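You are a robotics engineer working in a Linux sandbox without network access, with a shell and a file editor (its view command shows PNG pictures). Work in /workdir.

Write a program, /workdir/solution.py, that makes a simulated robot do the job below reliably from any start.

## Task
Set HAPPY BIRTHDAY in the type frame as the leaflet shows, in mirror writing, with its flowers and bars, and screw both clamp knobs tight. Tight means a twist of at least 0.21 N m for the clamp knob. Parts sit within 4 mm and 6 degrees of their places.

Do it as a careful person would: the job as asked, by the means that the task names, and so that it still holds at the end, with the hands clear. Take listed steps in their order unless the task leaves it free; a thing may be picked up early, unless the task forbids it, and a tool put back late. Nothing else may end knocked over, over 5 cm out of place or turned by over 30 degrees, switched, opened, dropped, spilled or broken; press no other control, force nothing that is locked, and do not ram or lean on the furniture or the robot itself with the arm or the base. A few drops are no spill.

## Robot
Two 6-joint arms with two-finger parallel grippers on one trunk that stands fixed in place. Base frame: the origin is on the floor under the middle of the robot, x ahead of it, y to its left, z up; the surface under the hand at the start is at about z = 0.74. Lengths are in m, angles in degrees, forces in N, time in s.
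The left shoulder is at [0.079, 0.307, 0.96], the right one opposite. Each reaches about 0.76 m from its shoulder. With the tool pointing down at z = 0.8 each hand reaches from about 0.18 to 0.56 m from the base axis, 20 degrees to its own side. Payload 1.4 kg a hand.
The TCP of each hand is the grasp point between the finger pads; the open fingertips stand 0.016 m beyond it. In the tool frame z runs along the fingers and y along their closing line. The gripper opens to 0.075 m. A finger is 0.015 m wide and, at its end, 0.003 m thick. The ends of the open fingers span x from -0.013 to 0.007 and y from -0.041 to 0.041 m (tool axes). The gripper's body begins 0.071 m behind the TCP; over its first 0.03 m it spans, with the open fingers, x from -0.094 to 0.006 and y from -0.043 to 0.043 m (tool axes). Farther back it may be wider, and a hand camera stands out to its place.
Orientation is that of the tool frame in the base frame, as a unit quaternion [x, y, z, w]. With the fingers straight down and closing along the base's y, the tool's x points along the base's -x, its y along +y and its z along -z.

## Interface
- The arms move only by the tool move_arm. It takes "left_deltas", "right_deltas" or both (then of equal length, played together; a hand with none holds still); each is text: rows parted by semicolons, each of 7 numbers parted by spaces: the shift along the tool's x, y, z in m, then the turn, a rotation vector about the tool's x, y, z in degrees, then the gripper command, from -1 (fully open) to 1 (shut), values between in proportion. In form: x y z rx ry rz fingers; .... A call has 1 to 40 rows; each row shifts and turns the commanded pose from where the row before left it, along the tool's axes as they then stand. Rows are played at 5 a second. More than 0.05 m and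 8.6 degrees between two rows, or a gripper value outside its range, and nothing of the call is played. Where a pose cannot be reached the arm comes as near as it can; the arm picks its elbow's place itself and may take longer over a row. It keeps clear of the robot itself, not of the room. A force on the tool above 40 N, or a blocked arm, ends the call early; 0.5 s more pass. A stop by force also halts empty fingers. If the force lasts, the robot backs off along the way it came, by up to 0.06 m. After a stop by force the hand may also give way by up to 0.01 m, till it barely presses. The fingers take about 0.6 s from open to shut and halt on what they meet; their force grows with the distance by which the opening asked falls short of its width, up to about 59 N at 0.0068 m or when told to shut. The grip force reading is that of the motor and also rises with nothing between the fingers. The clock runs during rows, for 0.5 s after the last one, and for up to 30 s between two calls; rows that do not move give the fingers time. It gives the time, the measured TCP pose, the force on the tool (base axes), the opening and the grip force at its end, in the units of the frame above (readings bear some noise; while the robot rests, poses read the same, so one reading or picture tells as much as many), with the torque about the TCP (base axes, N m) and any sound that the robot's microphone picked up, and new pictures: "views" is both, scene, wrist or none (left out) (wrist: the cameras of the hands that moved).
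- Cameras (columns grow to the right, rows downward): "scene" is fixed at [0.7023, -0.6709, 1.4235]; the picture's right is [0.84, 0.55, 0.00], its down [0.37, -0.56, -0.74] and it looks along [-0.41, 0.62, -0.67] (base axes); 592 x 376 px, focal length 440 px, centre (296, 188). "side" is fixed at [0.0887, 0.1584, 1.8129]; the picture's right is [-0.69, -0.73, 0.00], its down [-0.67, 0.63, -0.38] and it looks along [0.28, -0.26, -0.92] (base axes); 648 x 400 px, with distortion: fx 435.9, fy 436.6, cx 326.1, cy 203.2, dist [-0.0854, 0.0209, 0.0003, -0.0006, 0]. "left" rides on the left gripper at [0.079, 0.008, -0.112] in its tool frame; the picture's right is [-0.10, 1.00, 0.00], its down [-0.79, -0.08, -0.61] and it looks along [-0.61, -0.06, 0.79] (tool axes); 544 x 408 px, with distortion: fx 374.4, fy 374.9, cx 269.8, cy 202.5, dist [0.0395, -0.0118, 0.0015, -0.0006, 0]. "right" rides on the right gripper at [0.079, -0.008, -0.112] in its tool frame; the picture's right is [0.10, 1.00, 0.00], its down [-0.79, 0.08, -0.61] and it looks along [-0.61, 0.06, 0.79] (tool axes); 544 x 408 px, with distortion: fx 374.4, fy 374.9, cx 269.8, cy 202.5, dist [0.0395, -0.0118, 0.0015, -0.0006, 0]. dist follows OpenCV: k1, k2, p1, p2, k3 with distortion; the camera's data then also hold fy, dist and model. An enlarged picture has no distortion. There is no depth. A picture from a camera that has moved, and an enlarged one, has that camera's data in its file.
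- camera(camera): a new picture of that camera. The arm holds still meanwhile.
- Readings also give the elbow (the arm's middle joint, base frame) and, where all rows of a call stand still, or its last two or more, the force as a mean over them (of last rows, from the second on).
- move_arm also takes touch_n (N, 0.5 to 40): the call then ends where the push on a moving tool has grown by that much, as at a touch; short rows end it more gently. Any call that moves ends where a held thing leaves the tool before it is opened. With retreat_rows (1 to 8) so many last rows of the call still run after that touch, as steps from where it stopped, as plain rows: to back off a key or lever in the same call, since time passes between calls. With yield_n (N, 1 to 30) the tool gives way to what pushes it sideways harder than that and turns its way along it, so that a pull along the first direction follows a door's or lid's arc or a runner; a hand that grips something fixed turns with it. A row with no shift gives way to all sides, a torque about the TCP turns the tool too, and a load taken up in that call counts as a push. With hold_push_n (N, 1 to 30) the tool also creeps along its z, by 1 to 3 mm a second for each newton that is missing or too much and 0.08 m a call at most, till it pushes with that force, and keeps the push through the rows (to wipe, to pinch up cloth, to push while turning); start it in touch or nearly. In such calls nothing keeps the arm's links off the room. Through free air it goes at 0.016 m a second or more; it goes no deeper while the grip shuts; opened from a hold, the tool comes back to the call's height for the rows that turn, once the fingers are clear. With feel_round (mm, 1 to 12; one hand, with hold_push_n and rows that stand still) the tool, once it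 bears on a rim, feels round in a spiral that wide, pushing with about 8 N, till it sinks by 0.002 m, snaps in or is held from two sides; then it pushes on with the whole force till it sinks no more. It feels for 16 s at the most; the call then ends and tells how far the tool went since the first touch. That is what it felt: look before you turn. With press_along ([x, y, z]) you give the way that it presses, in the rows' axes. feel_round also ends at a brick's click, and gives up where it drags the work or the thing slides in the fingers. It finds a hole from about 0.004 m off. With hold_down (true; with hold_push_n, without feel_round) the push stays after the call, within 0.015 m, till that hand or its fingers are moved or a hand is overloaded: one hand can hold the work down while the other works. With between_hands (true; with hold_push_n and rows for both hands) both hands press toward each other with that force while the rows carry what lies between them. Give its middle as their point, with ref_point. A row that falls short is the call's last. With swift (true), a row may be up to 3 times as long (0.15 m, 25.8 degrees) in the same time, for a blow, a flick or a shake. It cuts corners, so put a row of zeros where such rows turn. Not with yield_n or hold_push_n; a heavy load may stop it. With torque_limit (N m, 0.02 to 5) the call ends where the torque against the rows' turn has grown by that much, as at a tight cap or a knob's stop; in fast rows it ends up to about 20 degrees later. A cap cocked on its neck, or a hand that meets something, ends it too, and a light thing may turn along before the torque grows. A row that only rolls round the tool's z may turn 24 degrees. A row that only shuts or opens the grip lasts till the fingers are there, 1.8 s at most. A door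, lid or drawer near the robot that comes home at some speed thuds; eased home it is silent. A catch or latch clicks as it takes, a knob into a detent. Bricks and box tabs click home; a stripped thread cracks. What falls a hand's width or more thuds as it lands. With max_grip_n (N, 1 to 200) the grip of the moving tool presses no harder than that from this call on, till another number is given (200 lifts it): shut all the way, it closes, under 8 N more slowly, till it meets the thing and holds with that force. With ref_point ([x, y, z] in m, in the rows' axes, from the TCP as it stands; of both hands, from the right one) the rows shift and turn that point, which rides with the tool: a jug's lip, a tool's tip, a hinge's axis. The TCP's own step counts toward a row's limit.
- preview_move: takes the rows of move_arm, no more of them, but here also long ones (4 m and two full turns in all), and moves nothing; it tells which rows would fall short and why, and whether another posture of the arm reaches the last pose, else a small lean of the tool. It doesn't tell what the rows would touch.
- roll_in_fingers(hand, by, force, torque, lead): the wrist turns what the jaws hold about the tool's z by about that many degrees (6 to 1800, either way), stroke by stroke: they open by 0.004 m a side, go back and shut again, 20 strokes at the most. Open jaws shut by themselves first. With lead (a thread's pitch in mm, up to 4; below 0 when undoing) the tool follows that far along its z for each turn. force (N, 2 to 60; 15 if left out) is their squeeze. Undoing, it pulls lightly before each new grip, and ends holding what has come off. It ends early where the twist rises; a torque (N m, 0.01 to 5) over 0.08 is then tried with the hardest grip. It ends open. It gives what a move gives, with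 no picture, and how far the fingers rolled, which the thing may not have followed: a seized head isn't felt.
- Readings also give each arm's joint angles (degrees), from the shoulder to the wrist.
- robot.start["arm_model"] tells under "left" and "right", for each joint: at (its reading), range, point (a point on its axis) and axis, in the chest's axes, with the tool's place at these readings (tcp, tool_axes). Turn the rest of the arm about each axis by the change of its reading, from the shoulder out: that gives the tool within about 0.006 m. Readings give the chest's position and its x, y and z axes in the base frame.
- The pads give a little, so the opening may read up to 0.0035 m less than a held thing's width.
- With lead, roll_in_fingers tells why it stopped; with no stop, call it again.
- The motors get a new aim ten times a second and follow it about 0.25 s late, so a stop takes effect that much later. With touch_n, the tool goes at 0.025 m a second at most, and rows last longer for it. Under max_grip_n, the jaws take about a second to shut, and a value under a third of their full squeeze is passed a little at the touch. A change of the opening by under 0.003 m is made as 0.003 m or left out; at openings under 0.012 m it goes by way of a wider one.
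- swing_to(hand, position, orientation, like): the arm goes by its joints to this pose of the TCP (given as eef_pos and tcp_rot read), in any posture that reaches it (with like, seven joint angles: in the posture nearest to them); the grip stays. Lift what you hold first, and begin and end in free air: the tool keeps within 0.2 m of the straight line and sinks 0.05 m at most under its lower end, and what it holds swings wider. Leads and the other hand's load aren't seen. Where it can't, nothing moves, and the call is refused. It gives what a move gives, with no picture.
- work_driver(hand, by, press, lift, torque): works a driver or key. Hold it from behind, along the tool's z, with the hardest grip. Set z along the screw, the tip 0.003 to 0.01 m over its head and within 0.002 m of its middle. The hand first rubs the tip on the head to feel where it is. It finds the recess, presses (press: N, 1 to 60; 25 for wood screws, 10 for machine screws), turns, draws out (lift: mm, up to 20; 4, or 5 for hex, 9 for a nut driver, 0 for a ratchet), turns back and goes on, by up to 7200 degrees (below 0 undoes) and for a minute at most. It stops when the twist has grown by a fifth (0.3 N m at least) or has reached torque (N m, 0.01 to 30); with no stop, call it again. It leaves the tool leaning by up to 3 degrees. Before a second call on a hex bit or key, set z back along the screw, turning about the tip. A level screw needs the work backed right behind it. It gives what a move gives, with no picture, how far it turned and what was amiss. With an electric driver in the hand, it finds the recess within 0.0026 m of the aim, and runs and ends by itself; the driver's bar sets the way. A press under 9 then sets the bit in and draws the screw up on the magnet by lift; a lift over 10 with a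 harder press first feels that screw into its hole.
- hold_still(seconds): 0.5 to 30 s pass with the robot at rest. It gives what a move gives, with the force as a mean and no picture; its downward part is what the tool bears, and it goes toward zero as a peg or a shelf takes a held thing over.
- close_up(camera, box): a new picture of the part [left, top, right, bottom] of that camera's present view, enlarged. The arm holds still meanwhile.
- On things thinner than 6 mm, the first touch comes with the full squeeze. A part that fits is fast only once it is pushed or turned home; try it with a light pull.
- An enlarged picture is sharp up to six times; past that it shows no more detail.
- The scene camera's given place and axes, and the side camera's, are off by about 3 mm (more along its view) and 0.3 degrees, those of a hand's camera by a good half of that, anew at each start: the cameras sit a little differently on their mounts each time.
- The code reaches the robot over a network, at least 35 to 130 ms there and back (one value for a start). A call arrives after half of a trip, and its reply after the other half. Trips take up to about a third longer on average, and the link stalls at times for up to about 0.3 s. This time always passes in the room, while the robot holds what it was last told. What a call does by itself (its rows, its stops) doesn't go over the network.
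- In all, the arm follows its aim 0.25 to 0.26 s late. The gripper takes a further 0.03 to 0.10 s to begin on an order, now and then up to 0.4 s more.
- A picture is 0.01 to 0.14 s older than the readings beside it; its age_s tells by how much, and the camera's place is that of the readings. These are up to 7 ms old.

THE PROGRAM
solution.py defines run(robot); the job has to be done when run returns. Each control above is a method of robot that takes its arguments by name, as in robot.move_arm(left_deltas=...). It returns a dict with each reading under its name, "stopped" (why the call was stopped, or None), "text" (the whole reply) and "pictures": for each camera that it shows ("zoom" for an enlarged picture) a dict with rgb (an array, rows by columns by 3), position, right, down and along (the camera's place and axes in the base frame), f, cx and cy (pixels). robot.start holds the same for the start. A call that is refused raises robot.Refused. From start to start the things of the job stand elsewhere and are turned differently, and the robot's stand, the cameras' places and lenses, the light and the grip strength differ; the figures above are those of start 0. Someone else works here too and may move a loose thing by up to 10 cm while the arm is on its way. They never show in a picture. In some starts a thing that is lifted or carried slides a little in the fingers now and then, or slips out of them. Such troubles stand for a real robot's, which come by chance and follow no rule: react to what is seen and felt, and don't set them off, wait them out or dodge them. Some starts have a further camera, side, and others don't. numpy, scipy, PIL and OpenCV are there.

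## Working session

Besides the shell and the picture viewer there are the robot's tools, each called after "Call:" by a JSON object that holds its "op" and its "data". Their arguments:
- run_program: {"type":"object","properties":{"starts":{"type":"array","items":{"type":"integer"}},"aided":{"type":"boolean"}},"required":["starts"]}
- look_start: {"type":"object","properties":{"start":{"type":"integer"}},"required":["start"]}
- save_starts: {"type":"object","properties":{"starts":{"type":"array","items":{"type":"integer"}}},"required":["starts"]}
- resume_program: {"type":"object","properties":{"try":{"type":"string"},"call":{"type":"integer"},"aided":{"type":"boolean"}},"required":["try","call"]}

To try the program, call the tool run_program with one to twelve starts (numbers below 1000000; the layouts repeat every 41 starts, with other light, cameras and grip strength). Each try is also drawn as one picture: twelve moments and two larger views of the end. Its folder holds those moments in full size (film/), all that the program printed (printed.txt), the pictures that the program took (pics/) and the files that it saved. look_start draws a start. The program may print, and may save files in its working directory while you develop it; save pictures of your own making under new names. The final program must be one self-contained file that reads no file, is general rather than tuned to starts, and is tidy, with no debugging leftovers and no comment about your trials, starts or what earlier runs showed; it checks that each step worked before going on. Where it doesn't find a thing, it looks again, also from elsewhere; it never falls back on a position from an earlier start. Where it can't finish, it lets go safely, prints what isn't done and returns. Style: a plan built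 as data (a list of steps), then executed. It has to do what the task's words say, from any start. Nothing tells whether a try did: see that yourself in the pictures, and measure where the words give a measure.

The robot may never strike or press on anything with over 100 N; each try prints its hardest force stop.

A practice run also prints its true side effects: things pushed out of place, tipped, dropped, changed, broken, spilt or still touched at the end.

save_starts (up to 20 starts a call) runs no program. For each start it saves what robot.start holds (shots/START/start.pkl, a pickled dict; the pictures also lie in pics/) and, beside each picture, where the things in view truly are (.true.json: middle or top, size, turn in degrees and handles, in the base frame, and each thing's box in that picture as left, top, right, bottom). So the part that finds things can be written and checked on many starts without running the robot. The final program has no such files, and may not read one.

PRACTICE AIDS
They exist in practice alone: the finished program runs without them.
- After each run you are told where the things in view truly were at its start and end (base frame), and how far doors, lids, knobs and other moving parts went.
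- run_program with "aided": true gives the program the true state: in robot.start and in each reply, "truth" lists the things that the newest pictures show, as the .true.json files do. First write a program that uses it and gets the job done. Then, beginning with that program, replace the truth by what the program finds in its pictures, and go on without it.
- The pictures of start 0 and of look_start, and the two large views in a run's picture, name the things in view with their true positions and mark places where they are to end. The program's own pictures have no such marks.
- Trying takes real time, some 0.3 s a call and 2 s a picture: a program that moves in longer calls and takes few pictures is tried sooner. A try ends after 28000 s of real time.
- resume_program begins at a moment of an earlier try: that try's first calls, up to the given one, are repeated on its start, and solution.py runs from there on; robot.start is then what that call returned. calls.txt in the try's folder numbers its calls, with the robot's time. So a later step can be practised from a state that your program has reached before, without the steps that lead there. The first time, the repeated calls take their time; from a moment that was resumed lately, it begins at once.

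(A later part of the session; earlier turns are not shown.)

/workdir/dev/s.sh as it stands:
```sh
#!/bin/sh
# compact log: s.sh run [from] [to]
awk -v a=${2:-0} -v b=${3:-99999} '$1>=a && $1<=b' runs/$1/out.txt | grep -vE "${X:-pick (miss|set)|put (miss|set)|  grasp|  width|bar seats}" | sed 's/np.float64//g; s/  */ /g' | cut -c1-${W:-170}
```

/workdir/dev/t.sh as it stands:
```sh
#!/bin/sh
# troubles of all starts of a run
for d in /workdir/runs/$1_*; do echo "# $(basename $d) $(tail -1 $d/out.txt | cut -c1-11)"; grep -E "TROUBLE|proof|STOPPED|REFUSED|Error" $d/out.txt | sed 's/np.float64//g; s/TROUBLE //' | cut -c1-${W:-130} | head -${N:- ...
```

Call:
{"op": "run_program", "data": {"starts": [4,10,12,16,17,18,19]}}

```text
start 4: the program ran to its end; ended at 2071 s after 1084 calls; force stops 0; side effects: none; picture: runs/031_start4/film.png
truly, at the start (base frame, m): flower type block middle [0.441, -0.021, 0.752], turned -163.0 degrees; letter h type block middle [0.463, -0.363, 0.752], turned -78.0 degrees; letter a type block middle [0.545, 0.4, 0.752], turned 53.0 degrees; letter p type block middle [0.427, 0.145, 0.752], turned -14.0 degrees; letter p type block middle [0.44, -0.45, 0.752], turned 70.0 degrees; letter y type block middle [0.706, -0.012, 0.752], turned -177.0 degrees; flower type block middle [0.565, 0.324, 0.752], turned -157.0 degrees; letter b type block middle [0.545, 0.179, 0.752], turned -103.0 degrees; letter i type block middle [0.397, -0.064, 0.752], turned 169.0 degrees; letter r type block middle [0.708, 0.068, 0.752], turned -163.0 degrees; letter t type block middle [0.433, -0.28, 0.752], turned 61.0 degrees; letter h type block middle [0.383, 0.377, 0.752], turned 40.0 degrees; letter d type block middle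 [0.49, -0.294, 0.752], turned -20.0 degrees; letter a type block middle [0.412, 0.215, 0.752], turned 134.0 degrees; letter y type block middle [0.427, -0.142, 0.752], turned 80.0 degrees; spacing bar middle [0.632, 0.201, 0.747], turned -94.0 degrees
truly, at the end (base frame, m): flower type block middle [0.608, -0.118, 0.758], turned -90.0 degrees; letter h type block middle [0.608, -0.094, 0.758], turned 90.0 degrees; letter a type block middle [0.608, -0.071, 0.758], turned -90.0 degrees; letter p type block middle [0.608, -0.03, 0.758], turned -90.0 degrees; letter p type block middle [0.608, -0.049, 0.758], turned -90.0 degrees; letter y type block middle [0.56, 0.02, 0.758], turned -90.0 degrees; flower type block middle [0.608, 0.016, 0.758], turned 90.0 degrees; letter b type block middle [0.56, -0.122, 0.758], turned -90.0 degrees; letter i type block middle [0.56, -0.106, 0.758], turned -90.0 degrees; letter r type block middle [0.56, -0.089, 0.758], turned -90.0 degrees; letter t type block middle [0.56, -0.069, 0.758], turned -90.0 degrees; letter h type block middle [0.56, -0.049, 0.758], turned -90.0 degrees; letter d type block middle [0.56, -0.028, 0.758], turned -90.0 degrees; letter a type block middle [0.56, -0.005, 0.758], turned -90.0 degrees; letter y type block middle [0.608, -0.009, 0.758], turned -90.0 degrees; spacing bar middle [0.584, -0.05, 0.753], turned 90.0 degrees
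The type is set and both knobs are tight.
1571 s

start 10: the program ran to its end; ended at 1686 s after 1011 calls; force stops 0; side effects: none; picture: runs/031_start10/film.png
truly, at the start (base frame, m): flower type block middle [0.381, -0.015, 0.752], turned -29.0 degrees; letter h type block middle [0.531, -0.376, 0.752], turned -72.0 degrees; letter a type block middle [0.582, 0.427, 0.752], turned 142.0 degrees; letter p type block middle [0.457, 0.213, 0.752], turned -172.0 degrees; letter p type block middle [0.433, -0.324, 0.752], turned 164.0 degrees; letter y type block middle [0.649, 0.389, 0.752], turned 166.0 degrees; flower type block middle [0.404, 0.066, 0.752], turned -125.0 degrees; letter b type block middle [0.486, 0.398, 0.752], turned 119.0 degrees; letter i type block middle [0.454, -0.111, 0.752], turned 42.0 degrees; letter r type block middle [0.719, -0.014, 0.752], turned 161.0 degrees; letter t type block middle [0.515, -0.23, 0.752], turned 161.0 degrees; letter h type block middle [0.534, 0.234, 0.752], turned -175.0 degrees; letter d type block middle [0.464, -0.395, 0.752], turned 122.0 degrees; letter a type block middle [0.452, 0.344, 0.752], turned -94.0 degrees; letter y type block middle [0.446, -0.266, 0.752], turned -114.0 degrees; spacing bar middle [0.614, 0.22, 0.747], turned -82.0 degrees
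truly, at the end (base frame, m): flower type block middle [0.608, -0.067, 0.758], turned 90.0 degrees; letter h type block middle [0.608, -0.043, 0.758], turned 90.0 degrees; letter a type block middle [0.56, 0.045, 0.758], turned -90.0 degrees; letter p type block middle [0.608, 0.021, 0.758], turned -90.0 degrees; letter p type block middle [0.608, 0.002, 0.758], turned -90.0 degrees; letter y type block middle [0.56, 0.068, 0.758], turned -90.0 degrees; flower type block middle [0.608, 0.067, 0.758], turned -90.0 degrees; letter b type block middle [0.56, -0.072, 0.758], turned -90.0 degrees; letter i type block middle [0.56, -0.056, 0.758], turned 90.0 degrees; letter r type block middle [0.56, -0.039, 0.758], turned -90.0 degrees; letter t type block middle [0.56, -0.019, 0.758], turned -90.0 degrees; letter h type block middle [0.56, 0.001, 0.758], turned 90.0 degrees; letter d type block middle [0.56, 0.022, 0.758], turned -90.0 degrees; letter a type block middle [0.608, -0.02, 0.758], turned -90.0 degrees; letter y type block middle [0.608, 0.042, 0.758], turned -90.0 degrees; spacing bar middle [0.632, -0.001, 0.753], turned -90.0 degrees
Stopped: the hand does not get to the clamp. Not done: lay the clamp bar; start knob 1 on its stud; screw knob
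1365 s

start 12: the program ran to its end; ended at 1564 s after 878 calls; force stops 0; side effects: none; picture: runs/031_start12/film.png
truly, at the start (base frame, m): flower type block middle [0.298, -0.29, 0.752], turned 49.0 degrees; letter h type block middle [0.505, -0.138, 0.752], turned -65.0 degrees; letter a type block middle [0.709, 0.298, 0.752], turned 61.0 degrees; letter p type block middle [0.567, 0.089, 0.752], turned -60.0 degrees; letter p type block middle [0.239, 0.059, 0.752], turned -114.0 degrees; letter y type block middle [0.511, 0.213, 0.752], turned -121.0 degrees; flower type block middle [0.271, 0.005, 0.752], turned -162.0 degrees; letter b type block middle [0.338, 0.471, 0.752], turned -43.0 degrees; letter i type block middle [0.286, -0.058, 0.752], turned -177.0 degrees; letter r type block middle [0.316, 0.238, 0.752], turned -75.0 degrees; letter t type block middle [0.286, -0.202, 0.752], turned 109.0 degrees; letter h type block middle [0.478, 0.28, 0.752], turned 126.0 degrees; letter d type block middle [0.565, -0.022, 0.752], turned 135.0 degrees; letter a type block middle [0.433, 0.439, 0.752], turned -45.0 degrees; letter y type block middle [0.395, 0.187, 0.752], turned 84.0 degrees; spacing bar middle [0.564, 0.213, 0.747], turned -88.0 degrees
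truly, at the end (base frame, m): flower type block middle [0.458, 0.118, 0.758], turned 90.0 degrees; letter h type block middle [0.41, 0.051, 0.758], turned 90.0 degrees; letter a type block middle [0.41, 0.095, 0.758], turned -90.0 degrees; letter p type block middle [0.458, 0.071, 0.758], turned -90.0 degrees; letter p type block middle [0.458, 0.051, 0.758], turned -90.0 degrees; letter y type block middle [0.41, 0.119, 0.758], turned -90.0 degrees; flower type block middle [0.458, -0.018, 0.758], turned -90.0 degrees; letter b type block middle [0.41, -0.022, 0.758], turned -90.0 degrees; letter i type block middle [0.41, -0.006, 0.758], turned 90.0 degrees; letter r type block middle [0.41, 0.011, 0.758], turned -90.0 degrees; letter t type block middle [0.41, 0.031, 0.758], turned -90.0 degrees; letter h type block middle [0.458, 0.007, 0.758], turned 90.0 degrees; letter d type block middle [0.41, 0.072, 0.758], turned -90.0 degrees; letter a type block middle [0.458, 0.03, 0.758], turned -90.0 degrees; letter y type block middle [0.458, 0.093, 0.758], turned -90.0 degrees; spacing bar middle [0.434, 0.05, 0.753], turned -90.0 degrees
The type is set and both knobs are tight.
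1274 s

start 16: the program ran to its end; ended at 1378 s after 763 calls; force stops 0; side effects: none; picture: runs/031_start16/film.png
truly, at the start (base frame, m): flower type block middle [0.417, -0.278, 0.752], turned -39.0 degrees; letter h type block middle [0.394, -0.17, 0.752], turned -17.0 degrees; letter a type block middle [0.277, 0.112, 0.752], turned 92.0 degrees; letter p type block middle [0.282, -0.098, 0.752], turned 150.0 degrees; letter p type block middle [0.344, -0.152, 0.752], turned 3.0 degrees; letter y type block middle [0.342, 0.391, 0.752], turned 157.0 degrees; flower type block middle [0.315, 0.262, 0.752], turned 125.0 degrees; letter b type block middle [0.404, 0.488, 0.752], turned 22.0 degrees; letter i type block middle [0.61, 0.111, 0.752], turned -180.0 degrees; letter r type block middle [0.326, 0.472, 0.752], turned -105.0 degrees; letter t type block middle [0.324, -0.233, 0.752], turned 149.0 degrees; letter h type block middle [0.577, 0.282, 0.752], turned 160.0 degrees; letter d type block middle [0.59, -0.167, 0.752], turned 76.0 degrees; letter a type block middle [0.343, 0.19, 0.752], turned 143.0 degrees; letter y type block middle [0.612, -0.089, 0.752], turned 84.0 degrees; spacing bar middle [0.365, 0.336, 0.747], turned 180.0 degrees
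truly, at the end (base frame, m): flower type block middle [0.508, 0.166, 0.758], turned 90.0 degrees; letter h type block middle [0.46, 0.101, 0.758], turned 90.0 degrees; letter a type block middle [0.508, 0.079, 0.758], turned -90.0 degrees; letter p type block middle [0.508, 0.12, 0.758], turned -90.0 degrees; letter p type block middle [0.508, 0.101, 0.758], turned -90.0 degrees; letter y type block middle [0.508, 0.141, 0.758], turned -90.0 degrees; flower type block middle [0.508, 0.032, 0.758], turned 90.0 degrees; letter b type block middle [0.46, 0.028, 0.758], turned -90.0 degrees; letter i type block middle [0.46, 0.044, 0.758], turned 90.0 degrees; letter r type block middle [0.46, 0.061, 0.758], turned -90.0 degrees; letter t type block middle [0.46, 0.081, 0.758], turned -90.0 degrees; letter h type block middle [0.508, 0.056, 0.758], turned 90.0 degrees; letter d type block middle [0.46, 0.122, 0.758], turned -90.0 degrees; letter a type block middle [0.46, 0.145, 0.758], turned -90.0 degrees; letter y type block middle [0.46, 0.168, 0.758], turned -90.0 degrees; spacing bar middle [0.532, 0.1, 0.753], turned 90.0 degrees
The type is set and both knobs are tight.
1116 s

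start 17: the program ran to its end; ended at 1866 s after 975 calls; force stops 0; side effects: lp proof was pushed out of place; picture: runs/031_start17/film.png
truly, at the start (base frame, m): flower type block middle [0.497, -0.182, 0.752], turned 149.0 degrees; letter h type block middle [0.66, -0.229, 0.752], turned -159.0 degrees; letter a type block middle [0.413, 0.241, 0.752], turned -21.0 degrees; letter p type block middle [0.349, 0.002, 0.752], turned 69.0 degrees; letter p type block middle [0.351, -0.194, 0.752], turned 50.0 degrees; letter y type block middle [0.327, 0.374, 0.752], turned -117.0 degrees; flower type block middle [0.333, 0.202, 0.752], turned -38.0 degrees; letter b type block middle [0.394, 0.071, 0.752], turned 145.0 degrees; letter i type block middle [0.484, -0.318, 0.752], turned -171.0 degrees; letter r type block middle [0.659, 0.121, 0.752], turned -16.0 degrees; letter t type block middle [0.415, -0.246, 0.752], turned -118.0 degrees; letter h type block middle [0.574, 0.219, 0.752], turned -110.0 degrees; letter d type block middle [0.656, -0.093, 0.752], turned -34.0 degrees; letter a type block middle [0.364, 0.307, 0.752], turned 86.0 degrees; letter y type block middle [0.439, -0.148, 0.752], turned -165.0 degrees; spacing bar middle [0.481, 0.461, 0.747], turned 65.0 degrees
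truly, at the end (base frame, m): flower type block middle [0.558, 0.117, 0.758], turned 90.0 degrees; letter h type block middle [0.51, 0.051, 0.758], turned -90.0 degrees; letter a type block middle [0.558, 0.029, 0.758], turned -90.0 degrees; letter p type block middle [0.558, 0.051, 0.758], turned -90.0 degrees; letter p type block middle [0.558, 0.07, 0.758], turned -90.0 degrees; letter y type block middle [0.558, 0.091, 0.758], turned -90.0 degrees; flower type block middle [0.558, -0.018, 0.758], turned -90.0 degrees; letter b type block middle [0.51, -0.022, 0.758], turned -90.0 degrees; letter i type block middle [0.51, -0.006, 0.758], turned -90.0 degrees; letter r type block middle [0.51, 0.011, 0.758], turned -90.0 degrees; letter t type block middle [0.51, 0.031, 0.758], turned -90.0 degrees; letter h type block middle [0.558, 0.006, 0.758], turned 90.0 degrees; letter d type block middle [0.51, 0.072, 0.758], turned -90.0 degrees; letter a type block middle [0.51, 0.095, 0.758], turned -90.0 degrees; letter y type block middle [0.51, 0.119, 0.758], turned -90.0 degrees; spacing bar middle [0.582, 0.05, 0.753], turned -90.0 degrees
The type is set and both knobs are tight.
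1522 s

start 18: the program ran to its end; ended at 1511 s after 807 calls; force stops 0; side effects: none; picture: runs/031_start18/film.png
truly, at the start (base frame, m): flower type block middle [0.393, -0.114, 0.752], turned 170.0 degrees; letter h type block middle [0.407, -0.178, 0.752], turned -42.0 degrees; letter a type block middle [0.346, 0.251, 0.752], turned -170.0 degrees; letter p type block middle [0.314, 0.118, 0.752], turned 154.0 degrees; letter p type block middle [0.47, -0.19, 0.752], turned 17.0 degrees; letter y type block middle [0.311, 0.065, 0.752], turned 61.0 degrees; flower type block middle [0.505, 0.34, 0.752], turned -176.0 degrees; letter b type block middle [0.598, 0.185, 0.752], turned -140.0 degrees; letter i type block middle [0.276, -0.097, 0.752], turned 39.0 degrees; letter r type block middle [0.403, 0.295, 0.752], turned 142.0 degrees; letter t type block middle [0.52, -0.055, 0.752], turned 53.0 degrees; letter h type block middle [0.313, 0.324, 0.752], turned 15.0 degrees; letter d type block middle [0.3, -0.023, 0.752], turned 47.0 degrees; letter a type block middle [0.703, 0.352, 0.752], turned -52.0 degrees; letter y type block middle [0.489, -0.308, 0.752], turned -49.0 degrees; spacing bar middle [0.595, 0.408, 0.747], turned -100.0 degrees
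truly, at the end (base frame, m): flower type block middle [0.508, 0.166, 0.758], turned 90.0 degrees; letter h type block middle [0.46, 0.101, 0.758], turned 90.0 degrees; letter a type block middle [0.508, 0.079, 0.758], turned -90.0 degrees; letter p type block middle [0.508, 0.101, 0.758], turned -90.0 degrees; letter p type block middle [0.508, 0.12, 0.758], turned -90.0 degrees; letter y type block middle [0.508, 0.141, 0.758], turned -90.0 degrees; flower type block middle [0.508, 0.032, 0.758], turned 90.0 degrees; letter b type block middle [0.46, 0.028, 0.758], turned -90.0 degrees; letter i type block middle [0.46, 0.044, 0.758], turned 90.0 degrees; letter r type block middle [0.46, 0.061, 0.758], turned -90.0 degrees; letter t type block middle [0.46, 0.081, 0.758], turned -90.0 degrees; letter h type block middle [0.508, 0.056, 0.758], turned -90.0 degrees; letter d type block middle [0.46, 0.122, 0.758], turned -90.0 degrees; letter a type block middle [0.46, 0.145, 0.758], turned -90.0 degrees; letter y type block middle [0.46, 0.169, 0.758], turned -90.0 degrees; spacing bar middle [0.484, 0.1, 0.753], turned 90.0 degrees
The type is set and both knobs are tight.
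1218 s

start 19: the program ran to its end; ended at 1431 s after 793 calls; force stops 0; side effects: none; picture: runs/031_start19/film.png
truly, at the start (base frame, m): flower type block middle [0.747, -0.296, 0.752], turned -161.0 degrees; letter h type block middle [0.428, -0.226, 0.752], turned 87.0 degrees; letter a type block middle [0.352, 0.157, 0.752], turned 69.0 degrees; letter p type block middle [0.625, -0.365, 0.752], turned -2.0 degrees; letter p type block middle [0.398, -0.347, 0.752], turned -56.0 degrees; letter y type block middle [0.342, 0.073, 0.752], turned -136.0 degrees; flower type block middle [0.632, 0.095, 0.752], turned 49.0 degrees; letter b type block middle [0.593, -0.109, 0.752], turned -161.0 degrees; letter i type block middle [0.284, -0.091, 0.752], turned -124.0 degrees; letter r type block middle [0.332, -0.041, 0.752], turned 66.0 degrees; letter t type block middle [0.289, -0.281, 0.752], turned 152.0 degrees; letter h type block middle [0.421, 0.21, 0.752], turned -161.0 degrees; letter d type block middle [0.326, -0.141, 0.752], turned 115.0 degrees; letter a type block middle [0.341, 0.012, 0.752], turned -171.0 degrees; letter y type block middle [0.466, -0.296, 0.752], turned 4.0 degrees; spacing bar middle [0.555, 0.148, 0.747], turned -66.0 degrees
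truly, at the end (base frame, m): flower type block middle [0.508, -0.118, 0.758], turned -90.0 degrees; letter h type block middle [0.508, -0.094, 0.758], turned 90.0 degrees; letter a type block middle [0.46, -0.005, 0.758], turned -90.0 degrees; letter p type block middle [0.508, -0.03, 0.758], turned -90.0 degrees; letter p type block middle [0.508, -0.049, 0.758], turned -90.0 degrees; letter y type block middle [0.508, -0.009, 0.758], turned -90.0 degrees; flower type block middle [0.508, 0.016, 0.758], turned 90.0 degrees; letter b type block middle [0.46, -0.122, 0.758], turned -90.0 degrees; letter i type block middle [0.46, -0.106, 0.758], turned -90.0 degrees; letter r type block middle [0.46, -0.089, 0.758], turned -90.0 degrees; letter t type block middle [0.46, -0.069, 0.758], turned -90.0 degrees; letter h type block middle [0.46, -0.049, 0.758], turned 90.0 degrees; letter d type block middle [0.46, -0.028, 0.758], turned -90.0 degrees; letter a type block middle [0.508, -0.071, 0.758], turned -90.0 degrees; letter y type block middle [0.46, 0.019, 0.758], turned -90.0 degrees; spacing bar middle [0.532, -0.051, 0.753], turned -90.0 degrees
The type is set and both knobs are tight.
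1152 s
```

```bash
cd /workdir; sh dev/t.sh 031; X="pick (miss|set)|put (miss|set)|  grasp|  width|scan|stroke" W=200 sh dev/s.sh 031_start17 0 140 | head -30
```

```text
# 031_start10 1005  1676 
  86   212 fetch the parts behind the frame the fingers did not close on the R
 153   311 lay spacing bar 1 the bar does not get to its place
 187   354 lay spacing bar 1 the bar does not get to its place
 222   400 lay spacing bar 1 the bar does not get to its place
 256   443 lay spacing bar 1 the bar does not get to its place
 295   496 set * of *HAPPY* the * is not where it was
 788  1285 STOPPED move_arm stopped in row 8 (right hand): the held thing left the tool; the commanded pose is now the measured on
 788  1285 lay the clamp bar the clamp slipped from the fingers
 821  1343 lay the clamp bar the hand does not get to the clamp
 855  1406 lay the clamp bar the hand does not get to the clamp
 889  1464 lay the clamp bar the hand does not get to the clamp
 921  1520 lay the clamp bar the hand does not get to the clamp
# 031_start12  875  1557 
 252   422 lay spacing bar 2 the bar is not where it was
 267   446 lay spacing bar 2 the fingers did not close on the bar
 281   468 lay spacing bar 2 the fingers did not close on the bar
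 299   495 STOPPED move_arm stopped in row 12 (left hand): the arm was blocked; the commanded pose is now the measured one
 299   495 lay spacing bar 2 the left arm was stopped in row 12 (left hand): the arm was blocked; the commanded pose is now the me
 333   543 lay spacing bar 2 the bar does not get to its place
 875  1557 proof [('*', (-0.1), (2.3), (-0.1)), ('Y', (-0.0), (2.2), (0.2))] []
# 031_start16  760  1371 
 760  1371 proof [] []
# 031_start17  972  1859 
 115   265 fetch the parts behind the frame the fingers did not close on the knob
 719  1298 start knob 2 on its stud the fingers did not close on the knob
 809  1505 start knob 2 on its stud the hand does not get to the knob
 972  1859 proof [] []
# 031_start18  804  1504 
 244   418 set * of *HAPPY* the * is not where it was
 804  1504 proof [] []
# 031_start19  790  1424 
 790  1424 proof [] []
# 031_start4 1081  2064 
 389   752 set Y of *HAPPY* the Y is not where it was
 522  1018 close up the first row the type does not close up
1081  2064 proof [('clamp', (-1.5), (-0.4), (0.8)), ('Y', (-0.0), (2.0), (0.0))] []
 0 0 == find the type frame
 22 57 frame [0.506 0.052 0.74 ] easel [((0.7170036864507056), array([0.696, 0.052]), (0.0))]
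 22 57 == find the parts
 50 132 == fetch the parts behind the frame
 50 132 bring in knob [ 0.779 -0.226] None ((-2.9), 'right', array([ 0.786, -0.184, 0.757]), array([-0.007, -0.041, 0. ]), array([ 0.889, -0.064, -0.454]), array([ 0.071, 0.997, -0. ]))
 60 150 bring in knob [ 0.783 -0.252] None ((-2.6), 'right', array([ 0.797, -0.228, 0.752]), array([-0.021, -0.036, 0. ]), array([ 0.865, 0.212, -0.454]), array([ 0.238, -0.971, -0. ]))
 71 176 bring in knob [ 0.774 -0.284] None ((-5.7), 'right', array([ 0.792, -0.263, 0.752]), array([-0.027, -0.032, 0. ]), array([ 0.874, 0.174, -0.454]), array([ 0.073, -0.97 , -0.231]))
 90 208 bring in knob [ 0.779 -0.289] None ((-4.3), 'right', array([ 0.797, -0.267, 0.752]), array([-0.027, -0.032, 0. ]), array([ 0.875, 0.169, -0.454]), array([ 0.067, -0.971, -0.231]))
 101 231 bring in knob [ 0.768 -0.317] None ((-10.8), 'right', array([ 0.8 , -0.317, 0.752]), array([-0.042, 0. , 0. ]), array([ 0.83 , -0.325, -0.454]), array([ 0.365, 0.931, -0. ]))
 108 253 bring in knob [ 0.751 -0.316] ((6.1), 'right', array([ 0.778, -0.008, -0.629]), 2.6) None
 115 265 TROUBLE fetch the parts behind the frame the fingers did not close on the knob
 118 269 == lay spacing bar 1
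 118 269 bar seats [(3.293233627717872), (5.283307020995214), (9.02342472846174), (12.799784520245177)]
 118 269 move bar left cost 4.3 direct [0.468 0.463] [24.533 -0. 22.377] [-0.342 0. -0.94 ] 0.036000000000000004
 140 305 put down [ 0.1 1.3 1. 0.2 -0.1 -0.2]
```

```bash
cd /workdir; wc -l src/*.py; cat src/a_geo.py src/b_shapes.py
```

```text
   184 src/a_geo.py
   207 src/b_shapes.py
   397 src/c_vision.py
   382 src/d_world.py
   271 src/e_arm.py
   416 src/f_plan.py
   622 src/g_job.py
  2479 total
"""Set HAPPY BIRTHDAY in the type frame as the leaflet shows and screw both clamp knobs tight.

The job is a list of steps (PLAN, at the end of the file). Every picture feeds one filter that
holds the places of the things and the errors of the arms; every move is aimed through it.
"""
import itertools
from collections import Counter
from contextlib import suppress
from dataclasses import dataclass

import cv2
import numpy as np
from scipy.spatial import ConvexHull
from scipy.spatial.transform import Rotation

MM, DEG = 1e-3, np.pi / 180
X, Y, Z = np.eye(3)
TABLE = 0.74
WORK_AREA = np.array([[0.12, -0.65], [0.88, 0.70]])


# ---------------------------------------------------------------- poses

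def unit(v):
    return v / np.linalg.norm(v, axis=-1, keepdims=True)


def rot(v):
    return cv2.Rodrigues(np.array(v, float))[0]


def rotvec(R):
    return Rotation.from_matrix(R).as_rotvec()


def skew(v):
    return np.array([[0, -v[2], v[1]], [v[2], 0, -v[0]], [-v[1], v[0], 0]])


def pose(R, p=(0, 0, 0)):
    T = np.eye(4)
    T[:3, :3], T[:3, 3] = R, p
    return T


def shift(p):
    return pose(np.eye(3), p)


def turn(v, about=np.zeros(3)):
    R = rot(v)
    return pose(R, about - R @ about)


def flat(x, y, yaw, z=TABLE):
    return pose(rot(yaw * Z), (x, y, z))


def inv(T):
    return pose(T[:3, :3].T, -T[:3, :3].T @ T[:3, 3])


def apply(T, points):
    return points @ T[:3, :3].T + T[:3, 3]


def nudge(T, d):
    """T shifted by d[:3] and turned by d[3:] about its own origin, in base axes."""
    return pose(rot(d[3:]) @ T[:3, :3], T[:3, 3] + d[:3])


def offset(A, B):
    """The nudge that takes A to B."""
    return np.r_[B[:3, 3] - A[:3, 3], rotvec(B[:3, :3] @ A[:3, :3].T)]


def carry(d):
    """Matrix that takes a nudge over to a point d further on the same body."""
    A = np.eye(6)
    A[:3, 3:] = -skew(d)
    return A


def heading(T):
    return np.arctan2(T[1, 0] - T[0, 1], T[0, 0] + T[1, 1])


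def spread(mm, degrees):
    return np.r_[np.ones(3) * mm * MM, np.ones(3) * degrees * DEG]


def grid(*axes):
    return np.stack(np.meshgrid(*axes, indexing='ij'), -1).reshape(-1, len(axes))


# ---------------------------------------------------------------- kinematics

SIDE = {'left': 1, 'right': -1}
LOW = np.array([-148, -88, 2, -88, 2, -118]) * DEG
HIGH = np.array([173, 118, 175, 88, 178, 118]) * DEG
UPPER_ARM, FOREARM, BEND = 0.264, np.hypot(0.245, 0.06), np.arctan2(0.06, 0.245)


def shoulder(hand):
    return np.array([0.06, 0.3 * SIDE[hand], 0.96])


def remoteness(points):
    """How far these points lie from the nearer shoulder, seen from above."""
    return np.min([np.linalg.norm((points - shoulder(hand))[..., :2], axis=-1) for hand in SIDE], 0)


def chain(hand, q):
    """The tool's pose, and a point on each joint and its axis."""
    s = SIDE[hand]
    points = shoulder(hand) + [[0, 0, 0], [.02, 0, 0], [.02, 0, .264], [-.04, 0, .509], [-.04, 0, .583], [-.04, 0, .583]]
    axes = np.array([-s * Z, Y, Y, Y, -s * X, Y])
    tool = pose(np.array([X, s * Z, -s * Y]).T, points[5] + [0.044, -0.1663 * s, 0])
    M = np.eye(4)
    for j in range(6):
        step = turn(axes[j] * q[j], points[j])
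        points[j], axes[j] = apply(M, points[j]), M[:3, :3] @ axes[j]
        M = M @ step
    return M @ tool, points, axes


def fk(hand, q):
    """The tool's pose for joint angles, or a stack of poses for a stack of them."""
    s, (azimuth, lift, elbow, wrist, swivel, roll) = SIDE[hand], np.moveaxis(q, -1, 0)[..., None]
    out, pitch = np.cos(azimuth) * X - s * np.sin(azimuth) * Y, lift + elbow + wrist

    def ray(angle):
        return np.sin(angle) * out + np.cos(angle) * Z

    z, zero = np.sin(swivel) * ray(pitch) - s * np.cos(swivel) * np.cross(Z, out), ray(pitch + np.pi / 2)
    x = np.cos(roll) * zero - s * np.sin(roll) * np.cross(z, zero)
    p = shoulder(hand) + 0.02 * out + UPPER_ARM * ray(lift) + FOREARM * ray(lift + elbow - BEND) + 0.074 * ray(pitch) + 0.044 * x + 0.1663 * z
    T = np.zeros(z.shape[:-1] + (4, 4))
    T[..., :3, :], T[..., 3, 3] = np.stack([x, np.cross(z, x), z, p], -1), 1
    return T


def jacobian(hand, q):
    T, points, axes = chain(hand, q)
    return np.vstack([np.cross(axes, T[:3, 3] - points).T, axes.T])


def ik(hand, T):
    """Joint angles for a pose or a stack of poses; out of reach, the elbow comes out nearly straight."""
    s, x, z = SIDE[hand], T[..., :3, 0], T[..., :3, 2]
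    wrist = T[..., :3, 3] - 0.044 * x - 0.1663 * z - shoulder(hand)
    azimuth = np.arctan2(wrist[..., 1], wrist[..., 0])
    out = np.stack([np.cos(azimuth), np.sin(azimuth), 0 * azimuth], -1)
    pitch = np.arctan2((z * out).sum(-1), z[..., 2]) % (2 * np.pi)
    swivel = np.arccos(np.clip(-s * np.cross(out, z)[..., 2], -1, 1))
    r = (wrist * out).sum(-1) - 0.02 - 0.074 * np.sin(pitch)
    h = wrist[..., 2] - 0.074 * np.cos(pitch)
    elbow = np.arccos(np.clip((r * r + h * h - UPPER_ARM ** 2 - FOREARM ** 2) / (2 * UPPER_ARM * FOREARM), -1, np.cos(8 * DEG)))
    lift = np.arctan2(r, h) - np.arctan2(FOREARM * np.sin(elbow), UPPER_ARM + FOREARM * np.cos(elbow))
    zero = np.cos(pitch)[..., None] * out - np.sin(pitch)[..., None] * Z
    roll = -s * np.arctan2((np.cross(zero, x) * z).sum(-1), (zero * x).sum(-1))
    return np.stack([-s * azimuth, lift, elbow + BEND, pitch - lift - elbow - BEND, swivel, roll], -1)


def strain(q):
    """A cost that grows toward the joint limits and a straight elbow; infinite past them."""
    limit = np.minimum(q - LOW, HIGH - q).min(-1) / DEG
    elbow = (q[..., 2] - BEND) / DEG
    cost = (np.maximum(0, 14 - limit) / 7) ** 2 + (np.maximum(0, 65 - elbow) / 20) ** 2
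    return np.where((limit > 5) & (elbow > 16), cost, np.inf)


def weight_torques(hand, q, load):
    T, points, axes = chain(hand, q)
    centres = np.vstack([(points[1:4] + points[2:5]) / 2, apply(T, np.array([[-.044, 0, -.13], [-.03, 0, -.085], [0, 0, .02]]))])
    weights = np.array([11.8, 9.8, 4.4, 3.4, 5.9, load])
    return np.array([np.cross(Z, weights[max(j - 1, 0):] @ (centres[max(j - 1, 0):] - points[j])) @ axes[j] for j in range(6)])


def downward(p, yaw=0.0, lean=0.0):
    """A tool pose with the fingers down, turned by yaw, its tips swung away from its camera by lean."""
    return pose(rot(yaw * Z) @ rot(-lean * Y) @ np.diag([-1.0, 1, -1]), p)


# ---------------------------------------------------------------- shapes

WARM, INK, ANY, NONE = range(4)
DEPTH, WOOD, RELIEF = 29.9 * MM, 20.4 * MM, 22.7 * MM
WIDTH = dict(zip('*HAPYBIRTDSEN', np.array([27, 22, 24, 19, 23, 20, 12, 21.4, 18, 21, 19.5, 18.5, 23.4]) * MM))
GLYPHS = {
    'H': '-9.7,-12.5 -3.5,-12.5 -3.5,-3.2 3.5,-3.2 3.5,-12.5 9.7,-12.5 9.7,12.5 3.5,12.5 3.5,3.3 -3.5,3.3 -3.5,12.5 -9.7,12.5',
    'A': '-10.8,-12.5 -4.4,-12.5 -3.5,-9.1 3.5,-9.1 4.4,-12.5 10.8,-12.5 3.7,12.5 -3.7,12.5|0,5.5 2.2,-3.3 -2.2,-3.3',
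    'P': '-8.2,4 -7.5,-.5 -5.6,-3.2 -2.6,-4.4 2.1,-4.4 2.1,-12.5 8.2,-12.5 8.2,12.5 -2.6,12.5 -5.6,11.3 -7.5,8.6'
         '|2.1,6.6 2.1,1.4 -1,1.4 -2.1,4 -1,6.6',
    'Y': '-3,-12.5 3,-12.5 3,-2.6 10.1,12.5 3.6,12.5 0,4.4 -3.6,12.5 -10.1,12.5 -3,-2.6',
    'B': '-5.5,.6 -8,-2 -8.7,-5.5 -7.7,-9.9 -4.2,-12.5 8.7,-12.5 8.7,12.5 -3.6,12.5 -7.4,10 -8.3,6 -7.6,2.7'
         '|2.7,7 2.7,2.8 -1.4,2.8 -2.2,4.9 -1.4,7|2.7,-2.5 2.7,-6.6 -1.9,-6.6 -2.8,-4.5 -1.9,-2.5',
    'I': '-3.1,-12.5 3.1,-12.5 3.1,12.5 -3.1,12.5',
    'R': '-9.2,-12.5 -2.5,-12.5 .6,-3.6 3.1,-3.6 3.1,-12.5 9.2,-12.5 9.2,12.5 -3.2,12.5 -6.5,11 -8.5,7.6 -8.8,3.5 -7.6,-.1 -5.5,-2.7'
         '|3.1,6.4 3.1,2.3 -1.6,2.3 -2.7,4.3 -1.6,6.4',
    'T': '-2.6,-12.5 2.6,-12.5 2.6,6 7.7,6 7.7,12.5 -7.7,12.5 -7.7,6 -2.6,6',
    'D': '-9.2,0 -8.6,-5 -6.8,-9.1 -3.7,-11.6 1,-12.5 9.2,-12.5 9.2,12.5 1,12.5 -3.7,11.6 -6.8,9.1 -8.6,5'
         '|3,6.5 3,-6.5 0,-6.4 -2.1,-4.7 -2.8,0 -2.1,4.7 0,6.4',
    'S': '0,12.5 -4,11.8 -7,9.5 -8.3,3.9 -3,3.9 -2,6.4 1,6.7 2.2,5 1,3.9 -5,1.6 -7.4,-1 -8.1,-5 -6.9,-9.5 -4,-11.8 0,-12.5 '
         '3.8,-11.8 6.8,-9.3 7.9,-4.4 2.6,-4.4 1.4,-6.9 -1.6,-6.9 -2.3,-5.1 -.8,-4 5,-2.1 7.7,.6 8.3,4.5 6.9,9.6 4,11.9',
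    'E': '8,-12.5 8,12.5 -7.7,12.5 -7.7,6.4 2.2,6.4 2.2,3.1 -6.2,3.1 -6.2,-2.8 2.2,-2.8 2.2,-6.4 -8,-6.4 -8,-12.5',
    'N': '-10.3,-12.5 -4.4,-12.5 4.2,.5 4.2,-12.5 10.3,-12.5 10.3,12.5 4.4,12.5 -4.2,-.5 -4.2,12.5 -10.3,12.5',
}
TWO_WAYS = {'*', 'H', 'I', 'S', 'N', 'bar', 'clamp'}
LONG = ('bar', 'clamp')
BAR = np.array([162, 18, 15]) * MM
CLAMP, HANDLE = np.array([162, 23.5, 14.8]) * MM, np.array([23.7, 11.7, 14]) * MM
KNOB_RADIUS, KNOB_HEAD, KNOB_TOP, FLANGE_RADIUS, FLANGE_TOP = np.array([12.5, 12, 22.7, 13.9, 1.5]) * MM
INSIDE = np.array([74.4, 81.9]) * MM
BED, RAIL, RAIL_TOP, POST_TOP, STUD_TOP = np.array([5.7, 12.4, 15.2, 18.9, 31]) * MM
STUDS = np.array([[-55.2, -50], [-55.2, 50]]) * MM
LEAFLET, LEAFLET_LEAN = np.array([0.42, 0.297]), 30 * DEG


def rectangle(length, width, centre=(0, 0)):
    return np.array([[-1, -1], [1, -1], [1, 1], [-1, 1]]) * [length / 2, width / 2] + centre


def circle(radius, centre=(0, 0), n=16):
    t = np.arange(n) * 2 * np.pi / n
    return np.c_[np.cos(t), np.sin(t)] * radius / np.cos(np.pi / n) + centre


def glyph(kind):
    """Outlines of a block's raised mirror letter, each with the ink on its left."""
    if kind == '*':
        petal = (circle(0.95, n=10) * [3.9, 2.25] + [7.7, 0]) * MM
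        return [petal @ rot(k * np.pi / 4 * Z)[:2, :2] for k in range(8)]
    loops = [np.array([p.split(',') for p in text.split()], np.float32) for text in GLYPHS[kind].split('|')]
    return [p[::1 if (cv2.contourArea(p, True) > 0) == (k == 0) else -1].astype(float) * MM for k, p in enumerate(loops)]


def prism(outline, low, high):
    return np.array([[*p, z] for z in (low, high) for p in outline])


def prism_edges(outline, low, high, look, step):
    """Rows of: point, stride, the normals of both faces, and how it looks as an outline and as a crease."""
    rows, crease = [], NONE if look == INK else ANY
    ahead = np.roll(outline, -1, 0) - outline
    outward = unit(np.c_[ahead[:, 1], -ahead[:, 0], 0 * ahead[:, 0]])
    for i, (a, side, normal) in enumerate(zip(outline, ahead, outward)):
        lines = [([*a, z], [*side, 0], up, crease) for z, up in ((low, -Z), (high, Z))]
        if look != INK:
            lines.append(([*a, low], (high - low) * Z, outward[i - 1], crease if len(outline) == 4 else NONE))
        for start, span, other, inner in lines:
            n = max(1, round(np.linalg.norm(span) / step))
            stride = np.array(span) / n
            rows += [[*(start + stride * (k + 0.5)), *stride, *other, *normal, look, inner] for k in range(n)]
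    return np.array(rows)


class Solids:
    """Convex bodies, each as the planes of its faces."""

    def __init__(self, bodies):
        self.bodies = list(bodies)
        self.planes = np.vstack(self.bodies + [np.zeros((0, 4))])
        self.starts = np.cumsum([0] + [len(b) for b in self.bodies])[:-1]

    @staticmethod
    def around(*corner_sets):
        return Solids(np.unique(ConvexHull(c).equations.round(7), axis=0) for c in corner_sets)

    @staticmethod
    def join(many):
        return Solids(b for solids in many for b in solids.bodies)

    def at(self, T):
        M = inv(T)
        return Solids(b @ M for b in self.bodies)

    def gap(self, points):
        """How far each point is from the nearest body; below zero inside."""
        if not self.bodies:
            return np.ones(len(points))
        return np.maximum.reduceat(points @ self.planes[:, :3].T + self.planes[:, 3], self.starts, 1).min(1)

    def hide(self, points, eye, grow):
        """Which points are hidden from the eye."""
        if not self.bodies:
            return np.zeros(len(points), bool)
        out = points @ self.planes[:, :3].T + self.planes[:, 3] - grow
        rate = (eye - points) @ self.planes[:, :3].T + 1e-12
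        enter = np.maximum.reduceat(np.where(rate < 0, -out / rate, 0), self.starts, 1)
        leave = np.minimum.reduceat(np.where(rate > 0, -out / rate, 1), self.starts, 1)
        return (leave > np.maximum(enter, 0)).any(1)


class Shape:
    def __init__(self, prisms, look, step, letter=(), inner=()):
        self.hulls = [prism(*p) for p in (*prisms, *inner)]
        self.letter = [prism(loop, z, z)[:len(loop)] for z in (WOOD, RELIEF) for loop in letter]
        self.solids = Solids.around(*self.hulls)
        self.corners = np.vstack(self.hulls)
        self.radius = np.linalg.norm(self.corners, axis=1).max()
        self.middle = (self.corners.min(0) + self.corners.max(0)) / 2
        self.edges = np.vstack([prism_edges(*p, look, step) for p in prisms] + [prism_edges(loop, WOOD, RELIEF, INK, step) for loop in letter])


def frame_prisms():
    (x, y), r = INSIDE, RAIL
    parts = [(rectangle(2 * (x + r), 222.4 * MM), 0, BED)]
    for s, stud in zip((-1, 1), STUDS):
        parts += [(rectangle(r, 2 * (y + r), (s * (x + r / 2), 0)), BED, RAIL_TOP),
                  (rectangle(2 * x, r, (0, s * (y + r / 2))), BED, RAIL_TOP),
                  (circle(6.9 * MM, stud, 10), BED, POST_TOP), (circle(2.3 * MM, stud, 6), POST_TOP, STUD_TOP)]
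    return parts


SHAPES = {kind: Shape([(rectangle(width, DEPTH), 0, WOOD)], WARM, 3 * MM, glyph(kind)) for kind, width in WIDTH.items()}
SHAPES['bar'] = Shape([(rectangle(*BAR[:2]), 0, BAR[2])], WARM, 4 * MM)
SHAPES['clamp'] = Shape([(rectangle(*CLAMP[:2]), 0, CLAMP[2]), (rectangle(*HANDLE[:2]), CLAMP[2], CLAMP[2] + HANDLE[2])], ANY, 4 * MM)
SHAPES['knob'] = Shape([(circle(FLANGE_RADIUS), 0, FLANGE_TOP), (circle(KNOB_RADIUS), KNOB_HEAD, KNOB_TOP)], WARM, 4 * MM,
                       inner=[(circle(6.5 * MM, n=8), FLANGE_TOP, KNOB_HEAD)])
SHAPES['frame'] = Shape(frame_prisms(), ANY, 8 * MM)
EASEL = Solids.around(np.array([[x, y, z] for y in np.array([-1, 1]) * (LEAFLET[0] / 2 + 0.005) for x, z in
                                ((-0.003, 0), (0.15, 0), (0.15, 0.265))]))


def lying(kind, R):
    """The pose in which a thing, turned by R, touches a level floor, with its middle over the origin."""
    shape = SHAPES[kind]
    return pose(R, -(R @ shape.middle) * [1, 1, 0] - (np.vstack([shape.corners, *shape.letter]) @ R[2]).min() * Z)


def attitudes(kind):
    """The ways in which a thing can lie: how many quarter turns from upright, and the turn."""
    quarters = [0 * X, X, -X, 2 * X] + [Y, -Y] * (kind in WIDTH)
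    return [(int(abs(q).sum()) % (2 if kind == 'bar' else 4), rot(q * np.pi / 2)) for q in quarters]


FINGERTIP = 0.016
FINGER = np.array([[x, y, z] for z, back, thick in ((FINGERTIP, -.004, .003), (-.006, -.026, .007), (-.05, -.07, .03))
                   for x in (back, .006) for y in (0, thick)])


def outline_points(corners, step):
    """Points on the edges of a convex body."""
    faces = np.unique(ConvexHull(corners).equations.round(7), axis=0)
    on = (abs(corners @ faces[:, :3].T + faces[:, 3]) < 1e-6).astype(int)
    return np.unique(np.vstack([np.linspace(corners[a], corners[b], int(np.linalg.norm(corners[a] - corners[b]) / step) + 2)
                                for a, b in np.argwhere(np.triu(on @ on.T, 1) >= 2)]).round(5), axis=0)


FINGER_POINTS = np.vstack([outline_points(FINGER[:8], 5 * MM), outline_points(FINGER[4:], 15 * MM)])
PALM = prism(rectangle(0.1, 0.094, (-0.044, 0)), -0.12, -0.069)
CAMERA_POINTS = outline_points(prism(rectangle(0.028, 0.03, (0.084, 0)), -0.135, -0.102), 0.02)
HAND_POINTS = np.vstack([outline_points(PALM, 0.025), CAMERA_POINTS, np.linspace([0.025, 0, -0.12], [0.05, 0, -0.12], 2),
                         prism(circle(0.04, (-0.044, 0), 8), -0.2, -0.14)])


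def hand_points(*openings):
    return np.vstack([HAND_POINTS] + [(FINGER_POINTS + Y * w / 2) * [1, s, 1] for w in openings for s in (-1, 1)])


STAND_EDGE, STAND_HEIGHTS = 0.14, (0.8, 0.85)
SHY_POINTS = np.vstack([np.linspace(*ends, 4) for s in (-1, 1) for ends in (
    ([0, .022 * s, .009], [0, .04 * s, -.057]), ([0, .04 * s, -.057], [-.085, .045 * s, -.059]), ([.088, .008 * s, -.126], [0, 0, -.144]))])


def stand_gap(tools):
    """How much nearer to the robot's plate and shoulders the arm would go from each of these tool poses."""
    x, y, z = np.moveaxis(tools[..., :3, :3] @ SHY_POINTS.T + tools[..., :3, 3:], -2, 0)
    ahead, off = x - STAND_EDGE, np.maximum(STAND_HEIGHTS[0] - z, z - STAND_HEIGHTS[1])
    plate = np.hypot(np.maximum(ahead, 0), np.maximum(off, 0)) + np.minimum(np.maximum(ahead, off), 0)
    return np.minimum(plate, np.hypot(x - 0.06, abs(y) - 0.3) - 0.052).min(-1) - 0.034


def raised(tools, lift):
    """Tool poses lifted; near the robot's plate also drawn away from it, along the fingers' faces."""
    tools = shift(lift * Z) @ tools
    away = unit(np.cross(tools[..., :3, 1], Z) + 1e-9)
    away *= np.sign(away[..., :1])
    tools[..., :3, 3] += away * np.clip((0.025 - stand_gap(tools)) * away[..., 0] * 1.5, 0, min(0.8 * lift, 0.03))[..., None]
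    return tools


def hand_camera(side):
    u, _, w = np.linalg.svd([[-.0972 * side, -.787, -.6095], [.9953, -.0768 * side, -.06 * side], [0, -.6125, .7905]])
    return pose(u @ w, [0.0789, 0.008 * side, -0.1125])


HAND_CAMERA = {hand: hand_camera(side) for hand, side in SIDE.items()}
```

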